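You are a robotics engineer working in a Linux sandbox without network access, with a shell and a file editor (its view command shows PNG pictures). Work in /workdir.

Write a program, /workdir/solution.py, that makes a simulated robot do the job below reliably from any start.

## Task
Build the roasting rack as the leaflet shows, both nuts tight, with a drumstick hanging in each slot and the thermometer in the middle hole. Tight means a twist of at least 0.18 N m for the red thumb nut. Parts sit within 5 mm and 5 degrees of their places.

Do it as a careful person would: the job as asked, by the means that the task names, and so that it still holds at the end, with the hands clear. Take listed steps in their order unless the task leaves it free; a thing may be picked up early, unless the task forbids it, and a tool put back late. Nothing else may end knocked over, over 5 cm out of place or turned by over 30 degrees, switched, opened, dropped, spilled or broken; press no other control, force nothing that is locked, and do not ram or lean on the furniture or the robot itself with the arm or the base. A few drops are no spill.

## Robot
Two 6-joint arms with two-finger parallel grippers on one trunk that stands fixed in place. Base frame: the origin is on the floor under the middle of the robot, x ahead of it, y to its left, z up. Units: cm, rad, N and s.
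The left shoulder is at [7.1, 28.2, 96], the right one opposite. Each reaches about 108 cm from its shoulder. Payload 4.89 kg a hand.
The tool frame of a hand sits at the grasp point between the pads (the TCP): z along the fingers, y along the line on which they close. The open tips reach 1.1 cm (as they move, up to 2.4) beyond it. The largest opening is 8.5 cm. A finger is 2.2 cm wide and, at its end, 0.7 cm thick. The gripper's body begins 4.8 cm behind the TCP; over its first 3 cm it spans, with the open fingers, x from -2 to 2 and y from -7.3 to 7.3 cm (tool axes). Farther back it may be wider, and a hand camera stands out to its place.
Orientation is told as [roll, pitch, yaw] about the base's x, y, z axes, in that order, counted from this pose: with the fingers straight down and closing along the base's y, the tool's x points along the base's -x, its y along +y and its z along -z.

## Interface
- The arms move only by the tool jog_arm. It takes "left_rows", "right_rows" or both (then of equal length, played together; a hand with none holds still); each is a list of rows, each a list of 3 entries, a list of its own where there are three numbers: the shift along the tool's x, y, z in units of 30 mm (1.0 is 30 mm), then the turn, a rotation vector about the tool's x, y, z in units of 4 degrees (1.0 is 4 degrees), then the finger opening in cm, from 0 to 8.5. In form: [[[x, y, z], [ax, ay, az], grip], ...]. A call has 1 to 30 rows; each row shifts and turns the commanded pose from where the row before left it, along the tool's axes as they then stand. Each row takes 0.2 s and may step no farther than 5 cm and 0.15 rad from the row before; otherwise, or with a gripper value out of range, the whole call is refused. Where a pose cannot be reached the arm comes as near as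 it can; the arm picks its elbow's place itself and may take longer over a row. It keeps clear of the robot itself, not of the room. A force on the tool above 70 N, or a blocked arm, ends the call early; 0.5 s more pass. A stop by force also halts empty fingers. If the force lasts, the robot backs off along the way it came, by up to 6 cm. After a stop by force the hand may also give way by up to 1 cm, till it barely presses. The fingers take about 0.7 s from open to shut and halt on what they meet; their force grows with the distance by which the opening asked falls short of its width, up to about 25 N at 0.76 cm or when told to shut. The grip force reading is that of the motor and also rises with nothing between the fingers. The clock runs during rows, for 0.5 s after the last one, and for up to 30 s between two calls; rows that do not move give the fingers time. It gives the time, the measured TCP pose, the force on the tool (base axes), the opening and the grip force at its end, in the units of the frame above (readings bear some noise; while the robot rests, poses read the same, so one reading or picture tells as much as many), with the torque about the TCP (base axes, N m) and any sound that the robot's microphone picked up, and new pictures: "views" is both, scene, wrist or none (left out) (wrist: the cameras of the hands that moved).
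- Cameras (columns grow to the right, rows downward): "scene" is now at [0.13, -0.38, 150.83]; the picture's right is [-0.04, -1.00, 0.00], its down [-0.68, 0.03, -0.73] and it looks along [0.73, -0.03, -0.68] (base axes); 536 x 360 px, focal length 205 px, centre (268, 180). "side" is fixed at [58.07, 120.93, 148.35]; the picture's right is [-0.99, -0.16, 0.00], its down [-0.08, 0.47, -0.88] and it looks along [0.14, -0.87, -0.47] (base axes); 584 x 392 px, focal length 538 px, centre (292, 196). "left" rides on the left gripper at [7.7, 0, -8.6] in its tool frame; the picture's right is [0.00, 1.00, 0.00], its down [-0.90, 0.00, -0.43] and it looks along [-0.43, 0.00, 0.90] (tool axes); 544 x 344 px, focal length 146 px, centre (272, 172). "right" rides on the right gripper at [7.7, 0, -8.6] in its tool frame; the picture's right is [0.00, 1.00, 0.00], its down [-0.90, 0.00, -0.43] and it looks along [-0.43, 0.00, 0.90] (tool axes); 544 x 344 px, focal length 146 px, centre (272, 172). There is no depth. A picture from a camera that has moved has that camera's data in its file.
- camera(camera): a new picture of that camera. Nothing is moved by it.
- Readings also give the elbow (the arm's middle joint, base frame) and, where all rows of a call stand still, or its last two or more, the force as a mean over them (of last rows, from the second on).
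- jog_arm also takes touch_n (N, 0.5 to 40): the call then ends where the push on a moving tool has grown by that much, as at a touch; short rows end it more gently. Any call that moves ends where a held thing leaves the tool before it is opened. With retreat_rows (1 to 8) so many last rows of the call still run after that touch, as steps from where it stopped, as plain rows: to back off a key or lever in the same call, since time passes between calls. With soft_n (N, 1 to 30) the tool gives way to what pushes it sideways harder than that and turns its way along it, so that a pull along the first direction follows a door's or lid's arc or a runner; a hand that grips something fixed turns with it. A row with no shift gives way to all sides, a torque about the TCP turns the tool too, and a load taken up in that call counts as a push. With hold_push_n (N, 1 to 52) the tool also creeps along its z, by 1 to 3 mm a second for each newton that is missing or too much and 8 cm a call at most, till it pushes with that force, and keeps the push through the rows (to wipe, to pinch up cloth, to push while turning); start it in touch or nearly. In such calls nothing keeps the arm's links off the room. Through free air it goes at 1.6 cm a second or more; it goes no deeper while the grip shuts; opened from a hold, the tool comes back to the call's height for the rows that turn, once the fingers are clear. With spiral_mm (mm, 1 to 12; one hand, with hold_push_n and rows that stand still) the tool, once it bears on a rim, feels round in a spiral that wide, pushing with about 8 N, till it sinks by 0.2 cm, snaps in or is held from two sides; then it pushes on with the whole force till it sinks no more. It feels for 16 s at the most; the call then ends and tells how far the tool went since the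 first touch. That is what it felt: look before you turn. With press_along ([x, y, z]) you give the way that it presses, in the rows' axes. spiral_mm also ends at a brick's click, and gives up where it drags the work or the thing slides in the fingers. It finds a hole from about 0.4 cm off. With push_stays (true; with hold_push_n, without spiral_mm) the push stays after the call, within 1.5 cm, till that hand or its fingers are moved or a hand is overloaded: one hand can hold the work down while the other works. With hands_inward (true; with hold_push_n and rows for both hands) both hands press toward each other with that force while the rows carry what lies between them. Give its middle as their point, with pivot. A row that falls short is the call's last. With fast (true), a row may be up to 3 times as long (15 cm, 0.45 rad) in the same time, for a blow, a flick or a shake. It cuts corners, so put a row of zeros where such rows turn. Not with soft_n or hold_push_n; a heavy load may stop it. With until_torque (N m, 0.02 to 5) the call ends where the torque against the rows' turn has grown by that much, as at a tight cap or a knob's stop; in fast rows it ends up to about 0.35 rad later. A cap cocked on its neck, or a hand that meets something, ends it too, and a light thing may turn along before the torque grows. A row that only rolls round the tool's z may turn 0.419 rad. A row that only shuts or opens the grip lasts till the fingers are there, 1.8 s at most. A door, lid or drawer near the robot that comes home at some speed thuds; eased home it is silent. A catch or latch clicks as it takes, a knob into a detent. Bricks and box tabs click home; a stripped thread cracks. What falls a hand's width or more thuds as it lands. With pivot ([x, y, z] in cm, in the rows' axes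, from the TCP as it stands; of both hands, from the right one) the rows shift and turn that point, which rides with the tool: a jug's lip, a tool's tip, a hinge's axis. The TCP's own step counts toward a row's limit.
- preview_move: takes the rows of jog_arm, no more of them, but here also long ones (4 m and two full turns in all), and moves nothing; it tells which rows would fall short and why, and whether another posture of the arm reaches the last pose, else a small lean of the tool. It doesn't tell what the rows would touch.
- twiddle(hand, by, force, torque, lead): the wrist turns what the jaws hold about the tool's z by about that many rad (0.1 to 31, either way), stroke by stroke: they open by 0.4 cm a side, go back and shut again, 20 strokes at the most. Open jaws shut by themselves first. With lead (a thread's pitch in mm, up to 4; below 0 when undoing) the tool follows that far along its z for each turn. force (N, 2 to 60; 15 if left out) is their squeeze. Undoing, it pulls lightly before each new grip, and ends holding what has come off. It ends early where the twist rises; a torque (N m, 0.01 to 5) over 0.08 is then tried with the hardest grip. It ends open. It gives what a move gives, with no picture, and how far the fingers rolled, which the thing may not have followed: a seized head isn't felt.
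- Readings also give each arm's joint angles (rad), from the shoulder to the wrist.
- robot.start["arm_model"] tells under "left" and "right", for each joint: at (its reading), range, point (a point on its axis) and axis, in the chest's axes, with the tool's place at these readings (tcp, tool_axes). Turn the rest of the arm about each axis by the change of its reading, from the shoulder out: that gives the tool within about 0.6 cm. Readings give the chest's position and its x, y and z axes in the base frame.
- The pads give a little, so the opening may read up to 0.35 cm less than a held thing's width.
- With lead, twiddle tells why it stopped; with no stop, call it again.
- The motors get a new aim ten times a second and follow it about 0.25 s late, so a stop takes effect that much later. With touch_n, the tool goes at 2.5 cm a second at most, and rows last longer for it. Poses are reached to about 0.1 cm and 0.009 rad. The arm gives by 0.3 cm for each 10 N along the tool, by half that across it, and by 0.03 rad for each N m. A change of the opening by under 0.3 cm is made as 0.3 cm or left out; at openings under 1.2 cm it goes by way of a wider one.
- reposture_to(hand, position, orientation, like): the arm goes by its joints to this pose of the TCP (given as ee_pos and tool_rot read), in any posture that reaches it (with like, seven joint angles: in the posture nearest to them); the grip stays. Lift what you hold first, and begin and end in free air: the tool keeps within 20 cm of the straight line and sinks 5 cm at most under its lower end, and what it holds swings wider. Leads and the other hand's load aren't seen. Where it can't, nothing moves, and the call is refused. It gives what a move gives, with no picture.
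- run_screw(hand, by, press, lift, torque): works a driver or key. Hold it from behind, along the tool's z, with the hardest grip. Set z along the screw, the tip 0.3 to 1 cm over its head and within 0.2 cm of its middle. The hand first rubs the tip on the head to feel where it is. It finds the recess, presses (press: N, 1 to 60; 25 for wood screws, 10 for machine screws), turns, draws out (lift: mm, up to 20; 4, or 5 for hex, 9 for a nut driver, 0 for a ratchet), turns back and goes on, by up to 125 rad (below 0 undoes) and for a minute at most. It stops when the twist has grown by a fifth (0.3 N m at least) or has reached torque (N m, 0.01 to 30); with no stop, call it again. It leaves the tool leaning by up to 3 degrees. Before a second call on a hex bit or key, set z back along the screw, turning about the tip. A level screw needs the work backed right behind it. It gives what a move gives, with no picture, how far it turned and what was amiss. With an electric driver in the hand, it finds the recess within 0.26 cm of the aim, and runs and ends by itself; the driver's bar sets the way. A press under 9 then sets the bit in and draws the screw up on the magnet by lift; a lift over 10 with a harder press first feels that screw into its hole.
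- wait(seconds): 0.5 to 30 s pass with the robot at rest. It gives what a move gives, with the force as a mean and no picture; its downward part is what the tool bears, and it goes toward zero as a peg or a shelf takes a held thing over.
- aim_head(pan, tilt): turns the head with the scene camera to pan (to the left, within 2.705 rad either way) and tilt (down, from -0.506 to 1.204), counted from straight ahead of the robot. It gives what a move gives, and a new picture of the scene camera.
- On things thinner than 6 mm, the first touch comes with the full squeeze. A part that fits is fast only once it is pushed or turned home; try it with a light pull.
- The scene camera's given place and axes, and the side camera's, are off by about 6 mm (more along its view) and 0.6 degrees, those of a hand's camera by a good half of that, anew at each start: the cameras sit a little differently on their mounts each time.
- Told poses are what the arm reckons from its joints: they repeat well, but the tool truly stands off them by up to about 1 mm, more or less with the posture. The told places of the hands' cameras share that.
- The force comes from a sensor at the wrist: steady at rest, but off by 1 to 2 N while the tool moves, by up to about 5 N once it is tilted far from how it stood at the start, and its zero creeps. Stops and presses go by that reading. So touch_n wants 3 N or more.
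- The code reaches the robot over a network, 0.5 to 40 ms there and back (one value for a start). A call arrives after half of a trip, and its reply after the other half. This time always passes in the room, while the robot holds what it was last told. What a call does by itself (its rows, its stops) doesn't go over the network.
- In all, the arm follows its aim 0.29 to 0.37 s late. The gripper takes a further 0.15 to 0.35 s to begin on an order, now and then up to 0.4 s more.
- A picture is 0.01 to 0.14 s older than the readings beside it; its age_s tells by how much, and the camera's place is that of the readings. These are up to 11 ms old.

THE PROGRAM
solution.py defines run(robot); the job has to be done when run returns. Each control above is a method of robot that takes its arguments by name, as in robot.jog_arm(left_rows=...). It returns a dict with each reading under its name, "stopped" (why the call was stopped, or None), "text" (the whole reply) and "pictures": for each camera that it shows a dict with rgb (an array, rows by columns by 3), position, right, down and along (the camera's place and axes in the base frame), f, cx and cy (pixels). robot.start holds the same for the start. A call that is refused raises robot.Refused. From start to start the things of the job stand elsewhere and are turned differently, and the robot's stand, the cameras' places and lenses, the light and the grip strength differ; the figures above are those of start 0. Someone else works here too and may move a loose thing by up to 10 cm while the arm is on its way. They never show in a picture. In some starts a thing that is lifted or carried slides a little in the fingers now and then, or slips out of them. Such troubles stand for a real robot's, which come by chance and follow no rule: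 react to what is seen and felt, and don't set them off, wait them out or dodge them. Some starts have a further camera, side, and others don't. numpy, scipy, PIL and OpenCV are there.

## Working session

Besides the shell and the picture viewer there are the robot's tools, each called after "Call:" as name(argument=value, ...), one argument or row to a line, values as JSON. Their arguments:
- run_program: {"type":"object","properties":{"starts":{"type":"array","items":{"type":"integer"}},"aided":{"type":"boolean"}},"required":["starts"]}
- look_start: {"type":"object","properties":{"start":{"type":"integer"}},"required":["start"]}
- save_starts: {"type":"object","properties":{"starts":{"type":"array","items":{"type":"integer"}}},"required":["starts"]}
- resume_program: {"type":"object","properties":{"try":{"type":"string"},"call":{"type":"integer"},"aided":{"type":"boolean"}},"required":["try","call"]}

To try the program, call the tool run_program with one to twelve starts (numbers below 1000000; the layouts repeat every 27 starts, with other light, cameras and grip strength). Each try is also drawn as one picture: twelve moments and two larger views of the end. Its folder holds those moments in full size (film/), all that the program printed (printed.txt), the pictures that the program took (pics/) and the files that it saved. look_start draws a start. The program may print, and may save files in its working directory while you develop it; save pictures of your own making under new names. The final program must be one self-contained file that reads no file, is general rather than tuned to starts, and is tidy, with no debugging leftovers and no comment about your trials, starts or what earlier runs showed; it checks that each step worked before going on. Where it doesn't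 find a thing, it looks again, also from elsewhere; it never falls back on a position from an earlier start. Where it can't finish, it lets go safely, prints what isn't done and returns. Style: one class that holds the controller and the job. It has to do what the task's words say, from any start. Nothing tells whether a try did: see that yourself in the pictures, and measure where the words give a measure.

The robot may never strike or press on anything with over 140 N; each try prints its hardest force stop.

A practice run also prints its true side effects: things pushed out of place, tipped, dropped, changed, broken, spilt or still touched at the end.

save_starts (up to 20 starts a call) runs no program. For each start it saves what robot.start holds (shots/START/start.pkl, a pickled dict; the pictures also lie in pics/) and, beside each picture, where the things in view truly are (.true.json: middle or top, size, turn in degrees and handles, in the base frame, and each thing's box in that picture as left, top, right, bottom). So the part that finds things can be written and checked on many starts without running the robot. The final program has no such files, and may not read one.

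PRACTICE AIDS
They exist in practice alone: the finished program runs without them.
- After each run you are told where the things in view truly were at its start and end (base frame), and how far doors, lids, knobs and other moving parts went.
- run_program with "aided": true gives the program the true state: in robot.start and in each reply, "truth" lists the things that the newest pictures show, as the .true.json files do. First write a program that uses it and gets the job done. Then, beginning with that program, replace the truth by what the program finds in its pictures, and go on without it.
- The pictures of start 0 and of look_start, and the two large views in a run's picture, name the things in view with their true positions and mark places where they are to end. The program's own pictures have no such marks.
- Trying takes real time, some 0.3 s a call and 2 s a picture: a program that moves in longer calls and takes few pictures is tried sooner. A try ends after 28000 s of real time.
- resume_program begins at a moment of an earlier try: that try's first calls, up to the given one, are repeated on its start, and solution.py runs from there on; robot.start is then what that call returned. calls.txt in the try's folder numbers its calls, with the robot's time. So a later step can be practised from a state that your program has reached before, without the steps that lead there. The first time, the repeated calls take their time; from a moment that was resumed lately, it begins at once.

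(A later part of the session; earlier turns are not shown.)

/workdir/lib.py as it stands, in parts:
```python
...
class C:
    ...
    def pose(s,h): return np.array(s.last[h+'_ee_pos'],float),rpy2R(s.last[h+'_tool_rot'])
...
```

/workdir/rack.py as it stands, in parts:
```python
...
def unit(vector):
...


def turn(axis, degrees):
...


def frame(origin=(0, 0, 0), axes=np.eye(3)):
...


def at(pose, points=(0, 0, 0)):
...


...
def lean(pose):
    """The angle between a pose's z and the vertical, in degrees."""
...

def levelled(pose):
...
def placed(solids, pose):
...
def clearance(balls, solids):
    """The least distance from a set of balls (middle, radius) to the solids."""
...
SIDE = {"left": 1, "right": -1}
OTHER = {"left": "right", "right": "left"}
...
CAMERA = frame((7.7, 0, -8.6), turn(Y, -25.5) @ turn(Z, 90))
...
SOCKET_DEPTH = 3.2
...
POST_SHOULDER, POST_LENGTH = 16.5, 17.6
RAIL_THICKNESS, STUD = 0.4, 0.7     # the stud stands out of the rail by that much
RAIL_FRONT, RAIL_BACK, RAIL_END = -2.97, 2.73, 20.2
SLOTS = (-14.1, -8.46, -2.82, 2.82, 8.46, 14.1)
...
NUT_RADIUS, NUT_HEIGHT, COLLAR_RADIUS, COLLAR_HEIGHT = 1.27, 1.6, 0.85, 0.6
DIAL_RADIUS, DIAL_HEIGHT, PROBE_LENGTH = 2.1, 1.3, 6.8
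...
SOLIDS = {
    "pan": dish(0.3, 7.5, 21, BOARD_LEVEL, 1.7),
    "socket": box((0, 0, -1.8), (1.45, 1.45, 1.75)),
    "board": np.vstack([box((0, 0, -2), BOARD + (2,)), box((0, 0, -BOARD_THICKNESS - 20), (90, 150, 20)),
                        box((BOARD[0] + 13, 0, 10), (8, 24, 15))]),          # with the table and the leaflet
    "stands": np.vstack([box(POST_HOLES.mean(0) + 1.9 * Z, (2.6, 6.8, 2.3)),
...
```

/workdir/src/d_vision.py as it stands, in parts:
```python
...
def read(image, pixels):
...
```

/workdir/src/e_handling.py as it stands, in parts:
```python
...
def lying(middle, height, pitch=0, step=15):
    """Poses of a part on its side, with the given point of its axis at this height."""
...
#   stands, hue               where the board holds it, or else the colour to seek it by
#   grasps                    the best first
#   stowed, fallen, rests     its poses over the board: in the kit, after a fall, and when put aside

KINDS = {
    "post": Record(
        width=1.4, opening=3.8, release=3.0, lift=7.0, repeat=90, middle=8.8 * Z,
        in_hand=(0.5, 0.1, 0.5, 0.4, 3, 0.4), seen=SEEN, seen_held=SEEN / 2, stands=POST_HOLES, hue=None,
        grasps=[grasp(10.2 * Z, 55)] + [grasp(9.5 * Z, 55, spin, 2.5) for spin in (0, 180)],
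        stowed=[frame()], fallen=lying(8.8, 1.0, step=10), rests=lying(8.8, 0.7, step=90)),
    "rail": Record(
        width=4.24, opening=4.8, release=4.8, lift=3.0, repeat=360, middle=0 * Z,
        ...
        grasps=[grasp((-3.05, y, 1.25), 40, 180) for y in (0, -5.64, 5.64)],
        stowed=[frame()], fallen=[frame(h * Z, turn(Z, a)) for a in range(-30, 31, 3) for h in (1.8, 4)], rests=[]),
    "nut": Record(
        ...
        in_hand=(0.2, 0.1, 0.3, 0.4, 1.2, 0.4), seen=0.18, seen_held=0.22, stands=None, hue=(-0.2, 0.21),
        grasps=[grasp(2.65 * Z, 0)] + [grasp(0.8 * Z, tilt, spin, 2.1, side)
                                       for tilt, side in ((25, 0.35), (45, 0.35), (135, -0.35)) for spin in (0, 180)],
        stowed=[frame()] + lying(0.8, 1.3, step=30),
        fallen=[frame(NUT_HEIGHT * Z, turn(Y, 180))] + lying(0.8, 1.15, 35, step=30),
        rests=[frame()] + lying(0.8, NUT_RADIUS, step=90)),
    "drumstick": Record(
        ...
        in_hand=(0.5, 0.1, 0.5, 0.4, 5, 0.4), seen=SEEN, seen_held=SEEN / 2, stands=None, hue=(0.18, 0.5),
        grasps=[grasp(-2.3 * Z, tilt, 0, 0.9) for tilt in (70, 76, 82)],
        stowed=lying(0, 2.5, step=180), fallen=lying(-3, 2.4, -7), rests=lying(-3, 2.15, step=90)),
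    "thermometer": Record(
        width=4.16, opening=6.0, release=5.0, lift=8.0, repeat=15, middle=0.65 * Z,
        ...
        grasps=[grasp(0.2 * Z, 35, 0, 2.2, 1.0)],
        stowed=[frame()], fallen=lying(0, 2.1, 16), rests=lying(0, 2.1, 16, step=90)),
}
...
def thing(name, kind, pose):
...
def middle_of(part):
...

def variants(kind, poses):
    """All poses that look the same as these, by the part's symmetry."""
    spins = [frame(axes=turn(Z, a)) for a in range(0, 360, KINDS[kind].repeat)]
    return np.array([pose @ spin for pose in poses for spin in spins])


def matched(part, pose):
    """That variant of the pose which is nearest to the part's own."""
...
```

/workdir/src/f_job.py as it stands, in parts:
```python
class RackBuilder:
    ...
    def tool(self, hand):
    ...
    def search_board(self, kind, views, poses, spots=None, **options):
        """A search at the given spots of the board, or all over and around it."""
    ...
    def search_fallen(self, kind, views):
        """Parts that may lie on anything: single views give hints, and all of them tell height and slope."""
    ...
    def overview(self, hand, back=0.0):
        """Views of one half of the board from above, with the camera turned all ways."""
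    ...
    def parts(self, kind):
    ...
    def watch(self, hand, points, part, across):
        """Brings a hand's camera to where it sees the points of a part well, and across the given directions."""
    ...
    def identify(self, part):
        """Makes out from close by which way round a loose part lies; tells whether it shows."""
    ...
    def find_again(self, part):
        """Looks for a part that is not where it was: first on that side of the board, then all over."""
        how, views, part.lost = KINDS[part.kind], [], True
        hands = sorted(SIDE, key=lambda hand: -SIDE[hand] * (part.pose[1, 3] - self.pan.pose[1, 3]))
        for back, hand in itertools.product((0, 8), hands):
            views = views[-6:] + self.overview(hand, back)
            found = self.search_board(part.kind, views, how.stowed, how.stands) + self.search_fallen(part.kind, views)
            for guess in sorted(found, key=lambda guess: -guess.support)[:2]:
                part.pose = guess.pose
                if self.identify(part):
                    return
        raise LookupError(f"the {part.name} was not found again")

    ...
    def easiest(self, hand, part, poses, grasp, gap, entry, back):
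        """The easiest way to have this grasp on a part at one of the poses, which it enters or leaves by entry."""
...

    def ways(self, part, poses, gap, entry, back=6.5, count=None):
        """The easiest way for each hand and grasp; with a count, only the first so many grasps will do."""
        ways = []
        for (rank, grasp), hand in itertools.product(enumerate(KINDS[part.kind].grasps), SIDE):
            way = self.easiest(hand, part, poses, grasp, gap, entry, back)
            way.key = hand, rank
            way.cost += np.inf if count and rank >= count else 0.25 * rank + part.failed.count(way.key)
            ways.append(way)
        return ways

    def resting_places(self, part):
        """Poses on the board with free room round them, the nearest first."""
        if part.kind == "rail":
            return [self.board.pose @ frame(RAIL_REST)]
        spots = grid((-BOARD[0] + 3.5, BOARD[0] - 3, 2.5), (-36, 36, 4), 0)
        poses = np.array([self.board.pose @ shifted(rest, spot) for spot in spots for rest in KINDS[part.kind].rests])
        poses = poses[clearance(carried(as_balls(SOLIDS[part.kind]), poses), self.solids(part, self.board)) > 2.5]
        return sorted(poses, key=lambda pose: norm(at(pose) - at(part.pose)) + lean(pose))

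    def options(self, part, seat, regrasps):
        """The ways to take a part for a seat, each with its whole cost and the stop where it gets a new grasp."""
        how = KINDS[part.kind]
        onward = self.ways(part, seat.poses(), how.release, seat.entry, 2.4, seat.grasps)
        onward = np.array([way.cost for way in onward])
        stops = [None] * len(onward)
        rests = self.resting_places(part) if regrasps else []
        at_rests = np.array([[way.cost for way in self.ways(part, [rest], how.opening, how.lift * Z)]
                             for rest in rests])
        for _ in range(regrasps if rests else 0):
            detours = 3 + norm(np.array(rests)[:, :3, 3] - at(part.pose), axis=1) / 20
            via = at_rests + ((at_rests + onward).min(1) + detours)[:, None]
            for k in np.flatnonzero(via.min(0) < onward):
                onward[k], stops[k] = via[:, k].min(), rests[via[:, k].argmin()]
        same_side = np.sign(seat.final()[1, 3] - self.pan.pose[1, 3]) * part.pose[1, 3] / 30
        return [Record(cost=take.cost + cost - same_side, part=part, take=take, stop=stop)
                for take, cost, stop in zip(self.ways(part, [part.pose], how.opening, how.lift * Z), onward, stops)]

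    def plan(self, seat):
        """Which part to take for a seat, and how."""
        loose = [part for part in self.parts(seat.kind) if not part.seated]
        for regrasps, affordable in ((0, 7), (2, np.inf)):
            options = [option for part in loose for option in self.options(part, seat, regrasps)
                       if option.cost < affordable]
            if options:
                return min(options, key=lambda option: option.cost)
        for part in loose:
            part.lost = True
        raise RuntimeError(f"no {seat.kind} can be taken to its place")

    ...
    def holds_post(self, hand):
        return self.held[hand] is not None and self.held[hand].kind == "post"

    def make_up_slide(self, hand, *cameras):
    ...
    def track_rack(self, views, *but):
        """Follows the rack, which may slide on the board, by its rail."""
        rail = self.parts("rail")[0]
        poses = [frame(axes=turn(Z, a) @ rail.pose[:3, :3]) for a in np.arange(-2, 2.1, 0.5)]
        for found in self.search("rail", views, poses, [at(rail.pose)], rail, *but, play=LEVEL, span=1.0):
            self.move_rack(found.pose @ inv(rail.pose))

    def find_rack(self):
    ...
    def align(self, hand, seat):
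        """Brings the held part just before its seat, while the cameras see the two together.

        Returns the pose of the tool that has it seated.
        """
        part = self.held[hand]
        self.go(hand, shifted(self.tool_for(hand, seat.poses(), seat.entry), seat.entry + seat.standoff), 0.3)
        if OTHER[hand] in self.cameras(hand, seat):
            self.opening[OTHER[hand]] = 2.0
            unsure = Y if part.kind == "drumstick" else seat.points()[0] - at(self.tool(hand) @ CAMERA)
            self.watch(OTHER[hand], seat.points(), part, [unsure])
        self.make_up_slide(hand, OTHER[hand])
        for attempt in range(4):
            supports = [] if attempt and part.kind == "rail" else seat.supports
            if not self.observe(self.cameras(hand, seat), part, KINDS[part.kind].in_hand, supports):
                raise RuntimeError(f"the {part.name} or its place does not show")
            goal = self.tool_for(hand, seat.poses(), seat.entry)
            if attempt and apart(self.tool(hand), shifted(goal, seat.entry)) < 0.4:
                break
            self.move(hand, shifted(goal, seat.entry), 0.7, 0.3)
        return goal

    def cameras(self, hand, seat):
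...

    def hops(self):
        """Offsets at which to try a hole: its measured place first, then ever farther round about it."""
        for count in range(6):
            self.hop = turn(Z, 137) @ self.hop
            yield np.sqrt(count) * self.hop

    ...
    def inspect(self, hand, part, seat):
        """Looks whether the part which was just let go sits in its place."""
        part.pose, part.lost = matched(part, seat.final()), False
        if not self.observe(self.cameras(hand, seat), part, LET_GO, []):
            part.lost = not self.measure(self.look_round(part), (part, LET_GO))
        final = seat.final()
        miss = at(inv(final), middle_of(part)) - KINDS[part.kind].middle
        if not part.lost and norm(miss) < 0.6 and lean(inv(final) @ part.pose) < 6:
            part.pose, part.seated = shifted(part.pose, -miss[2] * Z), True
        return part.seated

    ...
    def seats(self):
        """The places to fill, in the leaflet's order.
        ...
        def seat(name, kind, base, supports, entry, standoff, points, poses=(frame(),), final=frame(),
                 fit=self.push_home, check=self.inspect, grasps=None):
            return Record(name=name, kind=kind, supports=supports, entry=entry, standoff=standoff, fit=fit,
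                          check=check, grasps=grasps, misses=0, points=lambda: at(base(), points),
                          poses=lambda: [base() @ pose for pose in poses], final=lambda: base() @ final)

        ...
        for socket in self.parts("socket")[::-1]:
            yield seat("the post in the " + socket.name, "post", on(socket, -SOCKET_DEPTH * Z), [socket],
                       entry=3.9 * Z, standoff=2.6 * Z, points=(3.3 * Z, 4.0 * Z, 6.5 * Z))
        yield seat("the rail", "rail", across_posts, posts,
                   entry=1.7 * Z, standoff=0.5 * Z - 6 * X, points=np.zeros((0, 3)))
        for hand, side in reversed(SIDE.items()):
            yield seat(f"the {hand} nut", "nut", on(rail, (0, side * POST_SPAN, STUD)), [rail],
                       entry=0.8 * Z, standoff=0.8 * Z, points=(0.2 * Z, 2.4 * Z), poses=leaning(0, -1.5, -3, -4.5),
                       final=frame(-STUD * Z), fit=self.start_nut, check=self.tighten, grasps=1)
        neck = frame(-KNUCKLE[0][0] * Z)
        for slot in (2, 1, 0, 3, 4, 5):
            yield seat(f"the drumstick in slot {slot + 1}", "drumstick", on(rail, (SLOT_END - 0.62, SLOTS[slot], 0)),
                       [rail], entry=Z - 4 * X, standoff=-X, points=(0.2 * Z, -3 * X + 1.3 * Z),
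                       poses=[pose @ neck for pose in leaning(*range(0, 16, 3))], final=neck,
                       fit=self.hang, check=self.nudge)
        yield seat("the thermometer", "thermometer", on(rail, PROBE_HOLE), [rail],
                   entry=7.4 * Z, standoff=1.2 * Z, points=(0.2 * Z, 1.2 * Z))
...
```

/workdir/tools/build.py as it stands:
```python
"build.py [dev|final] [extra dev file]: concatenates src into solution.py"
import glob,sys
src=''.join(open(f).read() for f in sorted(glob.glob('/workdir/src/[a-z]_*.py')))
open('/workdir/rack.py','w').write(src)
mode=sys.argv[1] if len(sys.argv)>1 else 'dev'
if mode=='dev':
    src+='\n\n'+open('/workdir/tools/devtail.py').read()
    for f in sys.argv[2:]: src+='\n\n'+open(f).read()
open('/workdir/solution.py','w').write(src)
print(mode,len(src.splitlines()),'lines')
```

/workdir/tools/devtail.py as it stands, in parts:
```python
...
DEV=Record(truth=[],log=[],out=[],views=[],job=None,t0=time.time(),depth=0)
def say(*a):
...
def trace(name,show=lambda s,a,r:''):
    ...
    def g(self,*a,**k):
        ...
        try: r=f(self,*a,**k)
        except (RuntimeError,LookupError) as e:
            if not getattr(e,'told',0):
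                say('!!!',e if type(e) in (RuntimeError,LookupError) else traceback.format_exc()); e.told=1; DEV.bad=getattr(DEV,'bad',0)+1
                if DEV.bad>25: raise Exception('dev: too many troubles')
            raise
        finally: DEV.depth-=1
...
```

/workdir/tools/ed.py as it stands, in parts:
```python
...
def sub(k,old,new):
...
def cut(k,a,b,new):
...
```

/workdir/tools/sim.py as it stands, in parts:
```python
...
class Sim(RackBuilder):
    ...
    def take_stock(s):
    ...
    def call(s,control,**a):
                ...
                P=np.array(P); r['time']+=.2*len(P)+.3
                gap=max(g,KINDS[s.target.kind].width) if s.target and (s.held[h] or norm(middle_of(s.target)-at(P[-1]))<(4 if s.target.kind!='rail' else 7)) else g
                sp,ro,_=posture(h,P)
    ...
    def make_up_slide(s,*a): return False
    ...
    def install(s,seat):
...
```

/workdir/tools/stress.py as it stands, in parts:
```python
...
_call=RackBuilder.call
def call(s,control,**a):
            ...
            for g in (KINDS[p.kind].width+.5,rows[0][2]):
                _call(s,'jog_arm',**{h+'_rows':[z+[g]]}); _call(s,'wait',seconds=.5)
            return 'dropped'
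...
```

```bash
cd /workdir && cp -r src /tmp/src_032 && cat tools/ed.py && cat > /tmp/e1.py <<'E'
exec(open('/workdir/tools/ed.py').read())
sub('f','''        rail = self.parts("rail")[0]
        poses = [frame(axes=turn(Z, a) @ rail.pose[:3, :3]) for a in np.arange(-2, 2.1, 0.5)]
''','''        rail = self.parts("rail")[0]
        rail.pose = levelled(rail.pose)
        rail.pose[2, 3] = self.pan.pose[2, 3] + RAIL_LEVEL
        poses = [frame(axes=turn(Z, a) @ rail.pose[:3, :3]) for a in np.arange(-2, 2.1, 0.5)]
''')
sub('c','''RAIL_FRONT, RAIL_BACK''','''RAIL_LEVEL = POST_SHOULDER + RAIL_THICKNESS - SOCKET_DEPTH
RAIL_FRONT, RAIL_BACK''')
cut('f','''        if OTHER[hand] in self.cameras(hand, seat):''','''        self.make_up_slide(hand, OTHER[hand])''','''        self.bring_watcher(hand, part, seat, Y if part.kind == "drumstick" else None)
''')
sub('f','''    def hops(self):''','''    def bring_watcher(self, hand, part, seat, across=None):
        """Has the other hand watch a seat across a direction, else across the working hand's sight."""
        if OTHER[hand] in self.cameras(hand, seat):
            self.opening[OTHER[hand]] = 2.0
            sight = seat.points()[0] - at(self.tool(hand) @ CAMERA)
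            self.watch(OTHER[hand], seat.points(), part, [sight if across is None else across])

    def hops(self):''')
sub('f','''        part.pose, part.lost = matched(part, seat.final()), False
''','''        part.pose, part.lost = matched(part, seat.final()), False
        with contextlib.suppress(RuntimeError):
            self.bring_watcher(hand, part, seat)
''')
cut('f','''        how, views, part.lost = KINDS[part.kind], [], True''','''        raise LookupError(f"the {part.name} was not found again")''','''        how, views, was, part.lost = KINDS[part.kind], [], at(part.pose), True
        for back, hand in itertools.product((0, 8), sorted(SIDE, key=lambda h: SIDE[h] * (at(self.pan.pose) - was)[1])):
            views = views[-6:] + self.overview(hand, back)
            found = self.search_board(part.kind, views, how.stowed, how.stands)
            if not any(guess.support > 0.5 for guess in found):
                found += self.search_fallen(part.kind, views)
            for guess in sorted(found, key=lambda guess: -guess.support)[:2]:
                part.pose = guess.pose
                if self.identify(part):
                    if part.kind == "post" and lean(part.pose) > 30:
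                        part.pose = toppled_from(part.pose, was)
                    return
''')
sub('e','''def variants(kind, poses):''','''def toppled_from(pose, spot):
    """A lying post's ends look much alike; its foot is the one nearer to where it stood."""
    reverse = pose @ frame(POST_SHOULDER * Z, turn(Y, 180))
    return min(pose, reverse, key=lambda pose: norm((at(pose) - spot)[:2]))


def variants(kind, poses):''')
sub('e','''        grasps=[grasp(10.2 * Z, 55)] + [grasp(9.5 * Z, 55, spin, 2.5) for spin in (0, 180)],
''','''        grasps=[grasp(10.2 * Z, 55)] + [grasp(9.5 * Z, 55, spin, 2.5) for spin in (0, 180)],
        relays=[grasp(z * Z, tilt, 0, 2.1) for z in (2, 5.5, 11, 14.5) for tilt in (70, 110)],
''')
sub('e','''        stowed=[frame()], fallen=[frame(h * Z, turn(Z, a)) for a in range(-30, 31, 3) for h in (1.8, 4)], rests=[]),''',
'''        relays=[grasp((-2, y, 1.75), 0, spin) for y in (0, -5.64, 5.64) for spin in (0, 180)],
        stowed=[frame()], fallen=[frame(Z, turn(Z, a + b)) for a in range(-30, 31, 3) for b in (0, 180)], rests=[]),''')
sub('e','''        grasps=[grasp(2.65 * Z, 0)] + [grasp(0.8 * Z, tilt, spin, 2.1, side)
                                       for tilt, side in ((25, 0.35), (45, 0.35), (135, -0.35)) for spin in (0, 180)],
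''','''        grasps=[grasp(2.65 * Z, 0)],
        relays=[grasp(0.8 * Z, tilt, spin, 2.1, 0.35 * np.sign(90 - tilt))
                for tilt in (25, 45, 135, 155) for spin in (0, 180)] + [grasp(-0.9 * Z, 180)],
''')
sub('e','''        rests=[frame()] + lying(0.8, NUT_RADIUS, step=90)),''','''        rests=[frame(), frame(NUT_HEIGHT * Z, turn(Y, 180))] + lying(0.8, NUT_RADIUS, step=90)),''')
sub('e','''        grasps=[grasp(-2.3 * Z, tilt, 0, 0.9) for tilt in (70, 76, 82)],
''','''        grasps=[grasp(-2.3 * Z, tilt, 0, 0.9) for tilt in (70, 76, 82)],
        relays=[grasp(-2.3 * Z, tilt, spin, 0.9) for tilt in (95, 115) for spin in (0, 180)],
''')
sub('e','''        stowed=[frame()], fallen=lying(0, 2.1, 16), rests''','''        relays=[grasp(0.65 * Z, 125, spin, 2.2) for spin in (0, 180)],
        stowed=[frame()], fallen=[frame(DIAL_HEIGHT * Z, turn(Y, 180))] + lying(0, 2.1, 16),
        rests''')
sub('e','''#   grasps                    the best first
''','''#   grasps, relays            those that serve to fit it, the best first, and those that only serve to move it
''')
cut('f','''    def ways(self, part''','''    def resting_places''','''    def ways(self, part, poses, gap, entry, back=6.5, relays=True):
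        """The easiest way for each hand and grasp."""
        how, ways = KINDS[part.kind], []
        for (rank, grasp), hand in itertools.product(enumerate(how.grasps + how.relays * relays), SIDE):
            way = self.easiest(hand, part, poses, grasp, gap, entry, back)
            way.key = hand, rank
            way.cost += 0.25 * min(rank, 6) + part.failed.count(way.key)
            ways.append(way)
        return ways

''')
sub('f','''        onward = self.ways(part, seat.poses(), how.release, seat.entry, 2.4, seat.grasps)
        onward = np.array([way.cost for way in onward])
''','''        onward = [way.cost for way in self.ways(part, seat.poses(), how.release, seat.entry, 2.4, relays=False)]
        onward = np.r_[onward, np.full(len(SIDE) * len(how.relays), np.inf)]
''')
sub('f','''((0, 7), (2, np.inf))''','''((0, 7), (3, np.inf))''')
sub('f','''fit=self.push_home, check=self.inspect, grasps=None):''','''fit=self.push_home, check=self.inspect):''')
sub('f','''check=check, grasps=grasps, misses=0''','''check=check, misses=0''')
sub('f','''check=self.tighten, grasps=1)''','''check=self.tighten)''')
E
python /tmp/e1.py && python - <<'E'
import re
p='/workdir/tools/devtail.py'; s=open(p).read()
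s=s.replace("DEV.bad=getattr(DEV,'bad',0)+1","DEV.bad=getattr(DEV,'bad',0)+(name!='put_down')").replace("say('!!!',e if","name!='put_down' and say('!!!',e if")
open(p,'w').write(s)
p='/workdir/tools/stress.py'; s=open(p).read()
s=s.replace("_call(s,'wait',seconds=.5)","_call(s,'wait',seconds=2.)")
open(p,'w').write(s)
E
python tools/build.py dev && time python tools/sim.py 0 5
```

```text
"edit helpers: exec in a script; sub(file, old, new), cut(file, from, to, new)"
import glob
def _p(k): return glob.glob('/workdir/src/%s_*.py'%k)[0] if len(k)==1 else '/workdir/'+k
def sub(k,old,new):
    s=open(_p(k)).read(); assert s.count(old)==1,(s.count(old),old); open(_p(k),'w').write(s.replace(old,new))
def cut(k,a,b,new):
    s=open(_p(k)).read(); assert s.count(a)==1,(s.count(a),a); i=s.index(a); j=s.index(b,i+1) if b else len(s); open(_p(k),'w').write(s[:i]+new+s[j:])
dev 1739 lines
0 [84.23  1.  ] 428s cpu 56 low 0.14 the drumstick in slot 2 take/close_on/set_jaws right tray ball [-0.75 -2.45  1.82  0.36] row 0/2 relays 0  
5 [89.23 -4.  ] 448s cpu 131 low 0.18 the left nut put_down/put_down/feel right board ball [0.75 1.62 1.98 0.36] row 3/4 relays 1  
real	3m7.733s
user	2m54.454s
sys	0m4.987s
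```

```bash
cd /workdir && cat > tools/simcase.py <<'E'
"simcase.py k..: named fallen poses through the planner"
import sys
ARGS=sys.argv[1:]; sys.argv=sys.argv[:1]
exec(open('/workdir/tools/sim.py').read().split("if __name__")[0])
def along(c,a,mid):
    a=unit(np.array(a,float)); x=unit(np.cross(np.cross(a,-Z+1e-3*X),a)); return frame(c,np.column_stack([x,np.cross(a,x),a]))@frame(-mid*Z)
CASES=[(5,4,along((102.07,-36.95,76.22),(0,0,-1),.8)),(5,10,along((91.28,-40.78,77.75),(.99,-.02,-.12),0)),(7,1,along((83,32.9,77),(.99,-.09,-.07),8.8)),
 (26,11,frame((84.3,12.5,75.4+1.6),turn(Y,180))),(7,2,frame((73.5,-3.8,75.8),turn(Z,4))),(7,2,frame((75.4,-3.8,77.0),turn(Y,-24))),(7,2,frame((72,-3.8,75.8),turn(Z,175))),(7,11,frame((72,-20,75.4+1.3),turn(Y,180)))]
for c in ARGS:
    n,k,pose=CASES[int(c)]; s=Sim(n); s.take_stock(); seats=list(s.seats()); kind=seats[k].kind
    for seat in seats[:k]:
        side=np.sign(seat.final()[1,3]-s.pan.pose[1,3]); p=max([p for p in s.parts(seat.kind) if not p.seated],key=lambda p:side*p.pose[1,3]); p.pose,p.seated=seat.final(),True
    free=[p for p in s.parts(kind) if not p.seated]; p=free[0]
    for q in free[1:]: s.things=[t for t in s.things if t is not q]
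    if kind=='rail': s.things=[t for t in s.things if t.kind!='nut']
    p.pose=pose; t=time.time()
    try: s.install(seats[k]); r='ok'
    except RuntimeError as e: r='FAIL %s'%e
    print(c,kind,r,'cpu %.0f low %.2f %s'%(time.time()-t,*s.low)); print('\n'.join(s.out),flush=True)
E
(python tools/simcase.py 0 1 2 3 > /tmp/c1.txt 2>&1 & python tools/simcase.py 4 5 6 7 > /tmp/c2.txt 2>&1; wait); cat /tmp/c1.txt /tmp/c2.txt | cut -c1-200
```

```text
0 nut ok cpu 212 low 0.02 the left nut put_down/put_down/feel right board ball [-0.75  1.62  1.98  0.36] row 3/4
the left nut
  take right nut 1 [102.07 -36.95  76.22] along [ 0.42  0.   -0.91] spare 6.4 roll -0.1 room 0.57
  put down [ 78. -32.  77.]
  take right nut 1 [ 78.  -32.   76.2] along [ 0.71  0.   -0.71] spare 35.2 roll -0.0 room 0.38
  put down [ 78.   -20.8   76.67]
  take right nut 1 [ 78.   -20.    76.67] along [ 0.   -0.71 -0.71] spare 9.4 roll -1.1 room 0.35
  put down [ 73.  -16.   75.4]
  take left nut 1 [ 73.  -16.   76.2] along [ 0.  0. -1.] spare 3.9 roll -0.0 room 0.50
  put  left along [ 0.03  0.   -1.  ] spare 2.1 roll 0.4 room 1.08 watcher [  2. -23.   7.]
1 drumstick ok cpu 38 low 0.22 the drumstick in slot 6 hang/release/set_jaws right post 1 ball [0.   3.2  0.69 0.5 ] row 0/2
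the drumstick in slot 6
  take right drumstick 2 [ 89.79 -40.75  77.93] along [-0.03  0.   -1.  ] spare 8.5 roll -0.1 room 1.24
  put down [ 78.   -29.    77.55]
  take right drumstick 2 [ 78.   -30.5   77.55] along [-0.   -0.34 -0.94] spare 18.1 roll -1.5 room 0.87
  put  right along [ 0.9  -0.2  -0.39] spare 5.4 roll 0.4 room 0.22 watcher [-13.   1.  12.]
Traceback (most recent call last):
  File "/workdir/tools/simcase.py", line 17, in <module>
    try: s.install(seats[k]); r='ok'
         ~~~~~~~~~^^^^^^^^^^
  File "<string>", line 70, in install
  File "/workdir/src/f_job.py", line 519, in fetch
    self.find_again(part)
    ~~~~~~~~~~~~~~~^^^^^^
  File "/workdir/src/f_job.py", line 435, in find_again
    found = self.search_board(part.kind, views, how.stowed, how.stands)
  File "/workdir/src/f_job.py", line 267, in search_board
    return self.search(kind, views, poses, spots, **options)
           ~~~~~~~~~~~^^^^^^^^^^^^^^^^^^^^^^^^^^^^^^^^^^^^^^
  File "/workdir/src/f_job.py", line 231, in search
    now, then = (rate(nearest(some, spot), shape, shifted(pose, spot), shifts, blockers=blockers)
    ^^^^^^^^^
  File "/workdir/src/f_job.py", line 231, in <genexpr>
    now, then = (rate(nearest(some, spot), shape, shifted(pose, spot), shifts, blockers=blockers)
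                 ~~~~^^^^^^^^^^^^^^^^^^^^^^^^^^^^^^^^^^^^^^^^^^^^^^^^^^^^^^^^^^^^^^^^^^^^^^^^^^^^
  File "/workdir/src/d_vision.py", line 70, in rate
    if blur not in view.slopes:
                   ^^^^^^^^^^^
AttributeError: 'types.SimpleNamespace' object has no attribute 'slopes'
4 rail FAIL no rail can be taken to its place cpu 0 low 9.00 
the rail
5 rail FAIL no rail can be taken to its place cpu 0 low 9.00 
the rail
6 rail FAIL no rail can be taken to its place cpu 0 low 9.00 
the rail
7 thermometer ok cpu 12 low -0.11 the thermometer take/close_on/set_jaws left board ball [-0.75  2.43  1.82  0.36] row 1/2
the thermometer
  take left thermometer [ 72.   -20.    76.05] along [ 0.82  0.   -0.57] spare 12.6 roll 2.6 room 0.08
  put down [ 70.5 -32.   77.5]
  take right thermometer [ 71.12 -32.    77.68] along [-0.63  0.   -0.78] spare 7.5 roll -0.0 room 1.24
  put  right along [ 0.57  0.   -0.82] spare 14.1 roll 0.3 room 0.40 watcher [ 7. 18.  5.]
```

```bash
cd /workdir && cat > /tmp/e2.py <<'E'
exec(open('/workdir/tools/ed.py').read())
sub('e','''        relays=[grasp((-2, y, 1.75), 0, spin) for y in (0, -5.64, 5.64) for spin in (0, 180)],
        stowed=[frame()], fallen=[frame(Z, turn(Z, a + b)) for a in range(-30, 31, 3) for b in (0, 180)], rests=[]),''','''        relays=[], stowed=[frame()], fallen=[frame(2.5 * Z, turn(Z, a)) for a in range(-30, 31, 3)], rests=[]),''')
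E
python /tmp/e2.py; cat > /tmp/p2.py <<'E'
import sys; sys.argv=['x']
exec(open('/workdir/tools/simcase.py').read())
n,k,pose=CASES[2]; s=Sim(n); s.take_stock(); seats=list(s.seats())
a,p=s.parts('post'); a.pose,a.seated=seats[0].final(),True; p.pose=pose
how=KINDS['post']
print(np.array([w.cost for w in s.ways(p,[pose],how.opening,7*Z)]))
R=s.resting_places(p); print(len(R),[middle_of(thing('','post',r)) for r in R])
for r in R[:3]: print(np.array([w.cost for w in s.ways(p,[r],how.opening,7*Z)]))
print(np.array([w.cost for w in s.ways(p,seats[1].poses(),how.release,seats[1].entry,2.4,relays=False)]))
E
python /tmp/p2.py
```

```text
[  inf   inf   inf   inf   inf   inf  0.85   inf  2.     inf   inf   inf 10.62   inf   inf   inf   inf   inf   inf   inf   inf   inf]
34 [array([73. , 12. , 76.1]), array([70.5, 12. , 76.1]), array([68. , 12. , 76.1]), array([73. ,  8. , 76.1]), array([70.5,  8. , 76.1]), array([68. ,  8. , 76.1]), array([68. , 20. , 76.1]), array([73. ,  4. , 76.1]), array([70.5,  4. , 76.1]), array([68. ,  4. , 76.1]), array([68. ,  0. , 76.1]), array([68. , -4. , 76.1]), array([73. , 12. , 76.1]), array([70.5, 12. , 76.1]), array([68. , 12. , 76.1]), array([73. ,  8. , 76.1]), array([70.5,  8. , 76.1]), array([68. ,  8. , 76.1]), array([73. ,  4. , 76.1]), array([70.5,  4. , 76.1]), array([68. ,  4. , 76.1]), array([68. ,  0. , 76.1]), array([68. , -4. , 76.1]), array([ 73. , -24. ,  76.1]), array([ 70.5, -24. ,  76.1]), array([ 73. , -28. ,  76.1]), array([ 70.5, -28. ,  76.1]), array([ 68. , -28. ,  76.1]), array([ 73. , -24. ,  76.1]), array([ 70.5, -24. ,  76.1]), array([ 68. , -32. ,  76.1]), array([ 73. , -28. ,  76.1]), array([ 70.5, -28. ,  76.1]), array([ 68. , -36. ,  76.1])]
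[ inf  inf 2.68 2.86 3.14 2.95 2.89 3.05 3.19  inf 3.38 3.54 3.68  inf 3.61 3.78 3.66  inf 3.61 3.77 3.65 3.88]
[ inf  inf 2.68 2.87 3.14 2.95 2.89 3.05 3.19  inf 3.38 3.55 3.68  inf 3.61 3.78 3.66 4.2  3.6  3.77 3.65 3.81]
[ inf  inf 2.67 2.87 3.14 2.95 2.88 3.06 3.19  inf 3.37 3.55 3.68  inf 3.61 3.78 3.66 3.83 3.6  3.78 3.65 3.82]
[0.03 0.08 0.28 0.33 2.42 1.05]
```

```bash
cd /workdir && cat > /tmp/e3.py <<'E'
exec(open('/workdir/tools/ed.py').read())
sub('f','''        return self.held[hand] is not None and self.held[hand].kind == "post"
''','''        """Whether the hand holds a post upright."""
        part = self.held[hand]
        return part is not None and part.kind == "post" and lean(part.pose) < 30
''')
sub('tools/sim.py',"norm(middle_of(s.target)-at(P[-1]))<(4 if s.target.kind!='rail' else 7)","clearance(np.r_[at(P[-1]),0][None],placed(SOLIDS[s.target.kind],s.target.pose))<2.5")
E
python /tmp/e3.py; (python tools/simcase.py 2 3 > /tmp/c1.txt 2>&1 & python tools/simfall.py drumstick 8 8 > /tmp/c2.txt 2>&1; wait); cat /tmp/c1.txt /tmp/c2.txt | cut -c1-200
```

```text
2 post ok cpu 9 low -0.05 the post in the left socket put_down/put_down/feel left board ball [-0.75  1.05  2.03  0.36] row 3/4
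the post in the left socket
  take left post 1 [83.  32.9 77. ] along [-0.41  0.04 -0.91] spare 9.9 roll 0.1 room 1.63
  put down [73.  20.8 76.1]
  take left post 1 [73.  12.  76.1] along [ 0.    0.57 -0.82] spare 11.0 roll 1.1 room 0.43
  put  left along [ 0.82  0.   -0.57] spare 26.2 roll -0.1 room 5.71 watcher [ -3. -19.   6.]
3 thermometer ok cpu 14 low -0.62 the thermometer take/close_on/set_jaws right pan ball [-0.75  2.43  0.28  0.36] row 0/2
the thermometer
  take right thermometer [84.3  12.5  76.35] along [ 0.82  0.   -0.57] spare 9.6 roll -2.8 room -0.36
  put down [75.5 15.  77.5]
  take left thermometer [75.5  15.62 77.68] along [-0.   -0.63 -0.78] spare 22.8 roll -1.5 room 1.24
  put  left along [ 0.57  0.   -0.82] spare 12.8 roll -0.2 room 0.40 watcher [  2. -23.   6.]
the drumstick in slot 6 rel [-12.27 -28.59  -1.38] axis [-0.7  -0.7  -0.12] ok stops 0 cpu 5 low 0.12 
the drumstick in slot 3 rel [-15.46  12.    -1.38] axis [-0.5  -0.86 -0.12] ok stops 0 cpu 4 low 0.44 
the drumstick in slot 1 rel [-15.07  -4.27  -1.38] axis [-0.5  -0.86 -0.12] ok stops 0 cpu 3 low 0.22 
the drumstick in slot 1 rel [-11.18 -27.93  -1.38] axis [ 0.7  -0.7  -0.12] ok stops 0 cpu 3 low 0.22 
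the drumstick in slot 5 rel [-14.51 -24.94  -1.38] axis [-0.96 -0.26 -0.12] ok stops 0 cpu 6 low 0.25 
the drumstick in slot 1 rel [-11.75   9.58  -1.38] axis [-0.86 -0.5  -0.12] ok stops 0 cpu 5 low 0.19 
the drumstick in slot 4 rel [-14.74   9.04  -1.38] axis [ 0.5   0.86 -0.12] ok stops 0 cpu 4 low 0.25 
the drumstick in slot 5 rel [-18.23  20.38  -1.38] axis [-0.26 -0.96 -0.12] ok stops 0 cpu 4 low 0.25 
```

```bash
cd /workdir && cat tools/simall.sh; python tools/build.py dev; (nohup nice tools/simall.sh > /tmp/simall.txt 2>&1 &)
```

```text
#!/bin/bash
cd /workdir; export OMP_NUM_THREADS=1 OPENBLAS_NUM_THREADS=1
(python tools/sim.py 0 2 4 6 8 10 12 14 16 18 20 22 24 26 $1 > /tmp/s0.txt 2>&1 & python tools/sim.py 1 3 5 7 9 11 13 15 17 19 21 23 25 $1 > /tmp/s1.txt 2>&1; wait)
cat /tmp/s0.txt /tmp/s1.txt | sort -n | sed 's/  */ /g; s/\[ /[/g; s/ \]/]/g; s/the drumstick in //; s/ball \[[^]]*\]//; s/row [0-9/]*//' | cut -c1-190
dev 1740 lines
```

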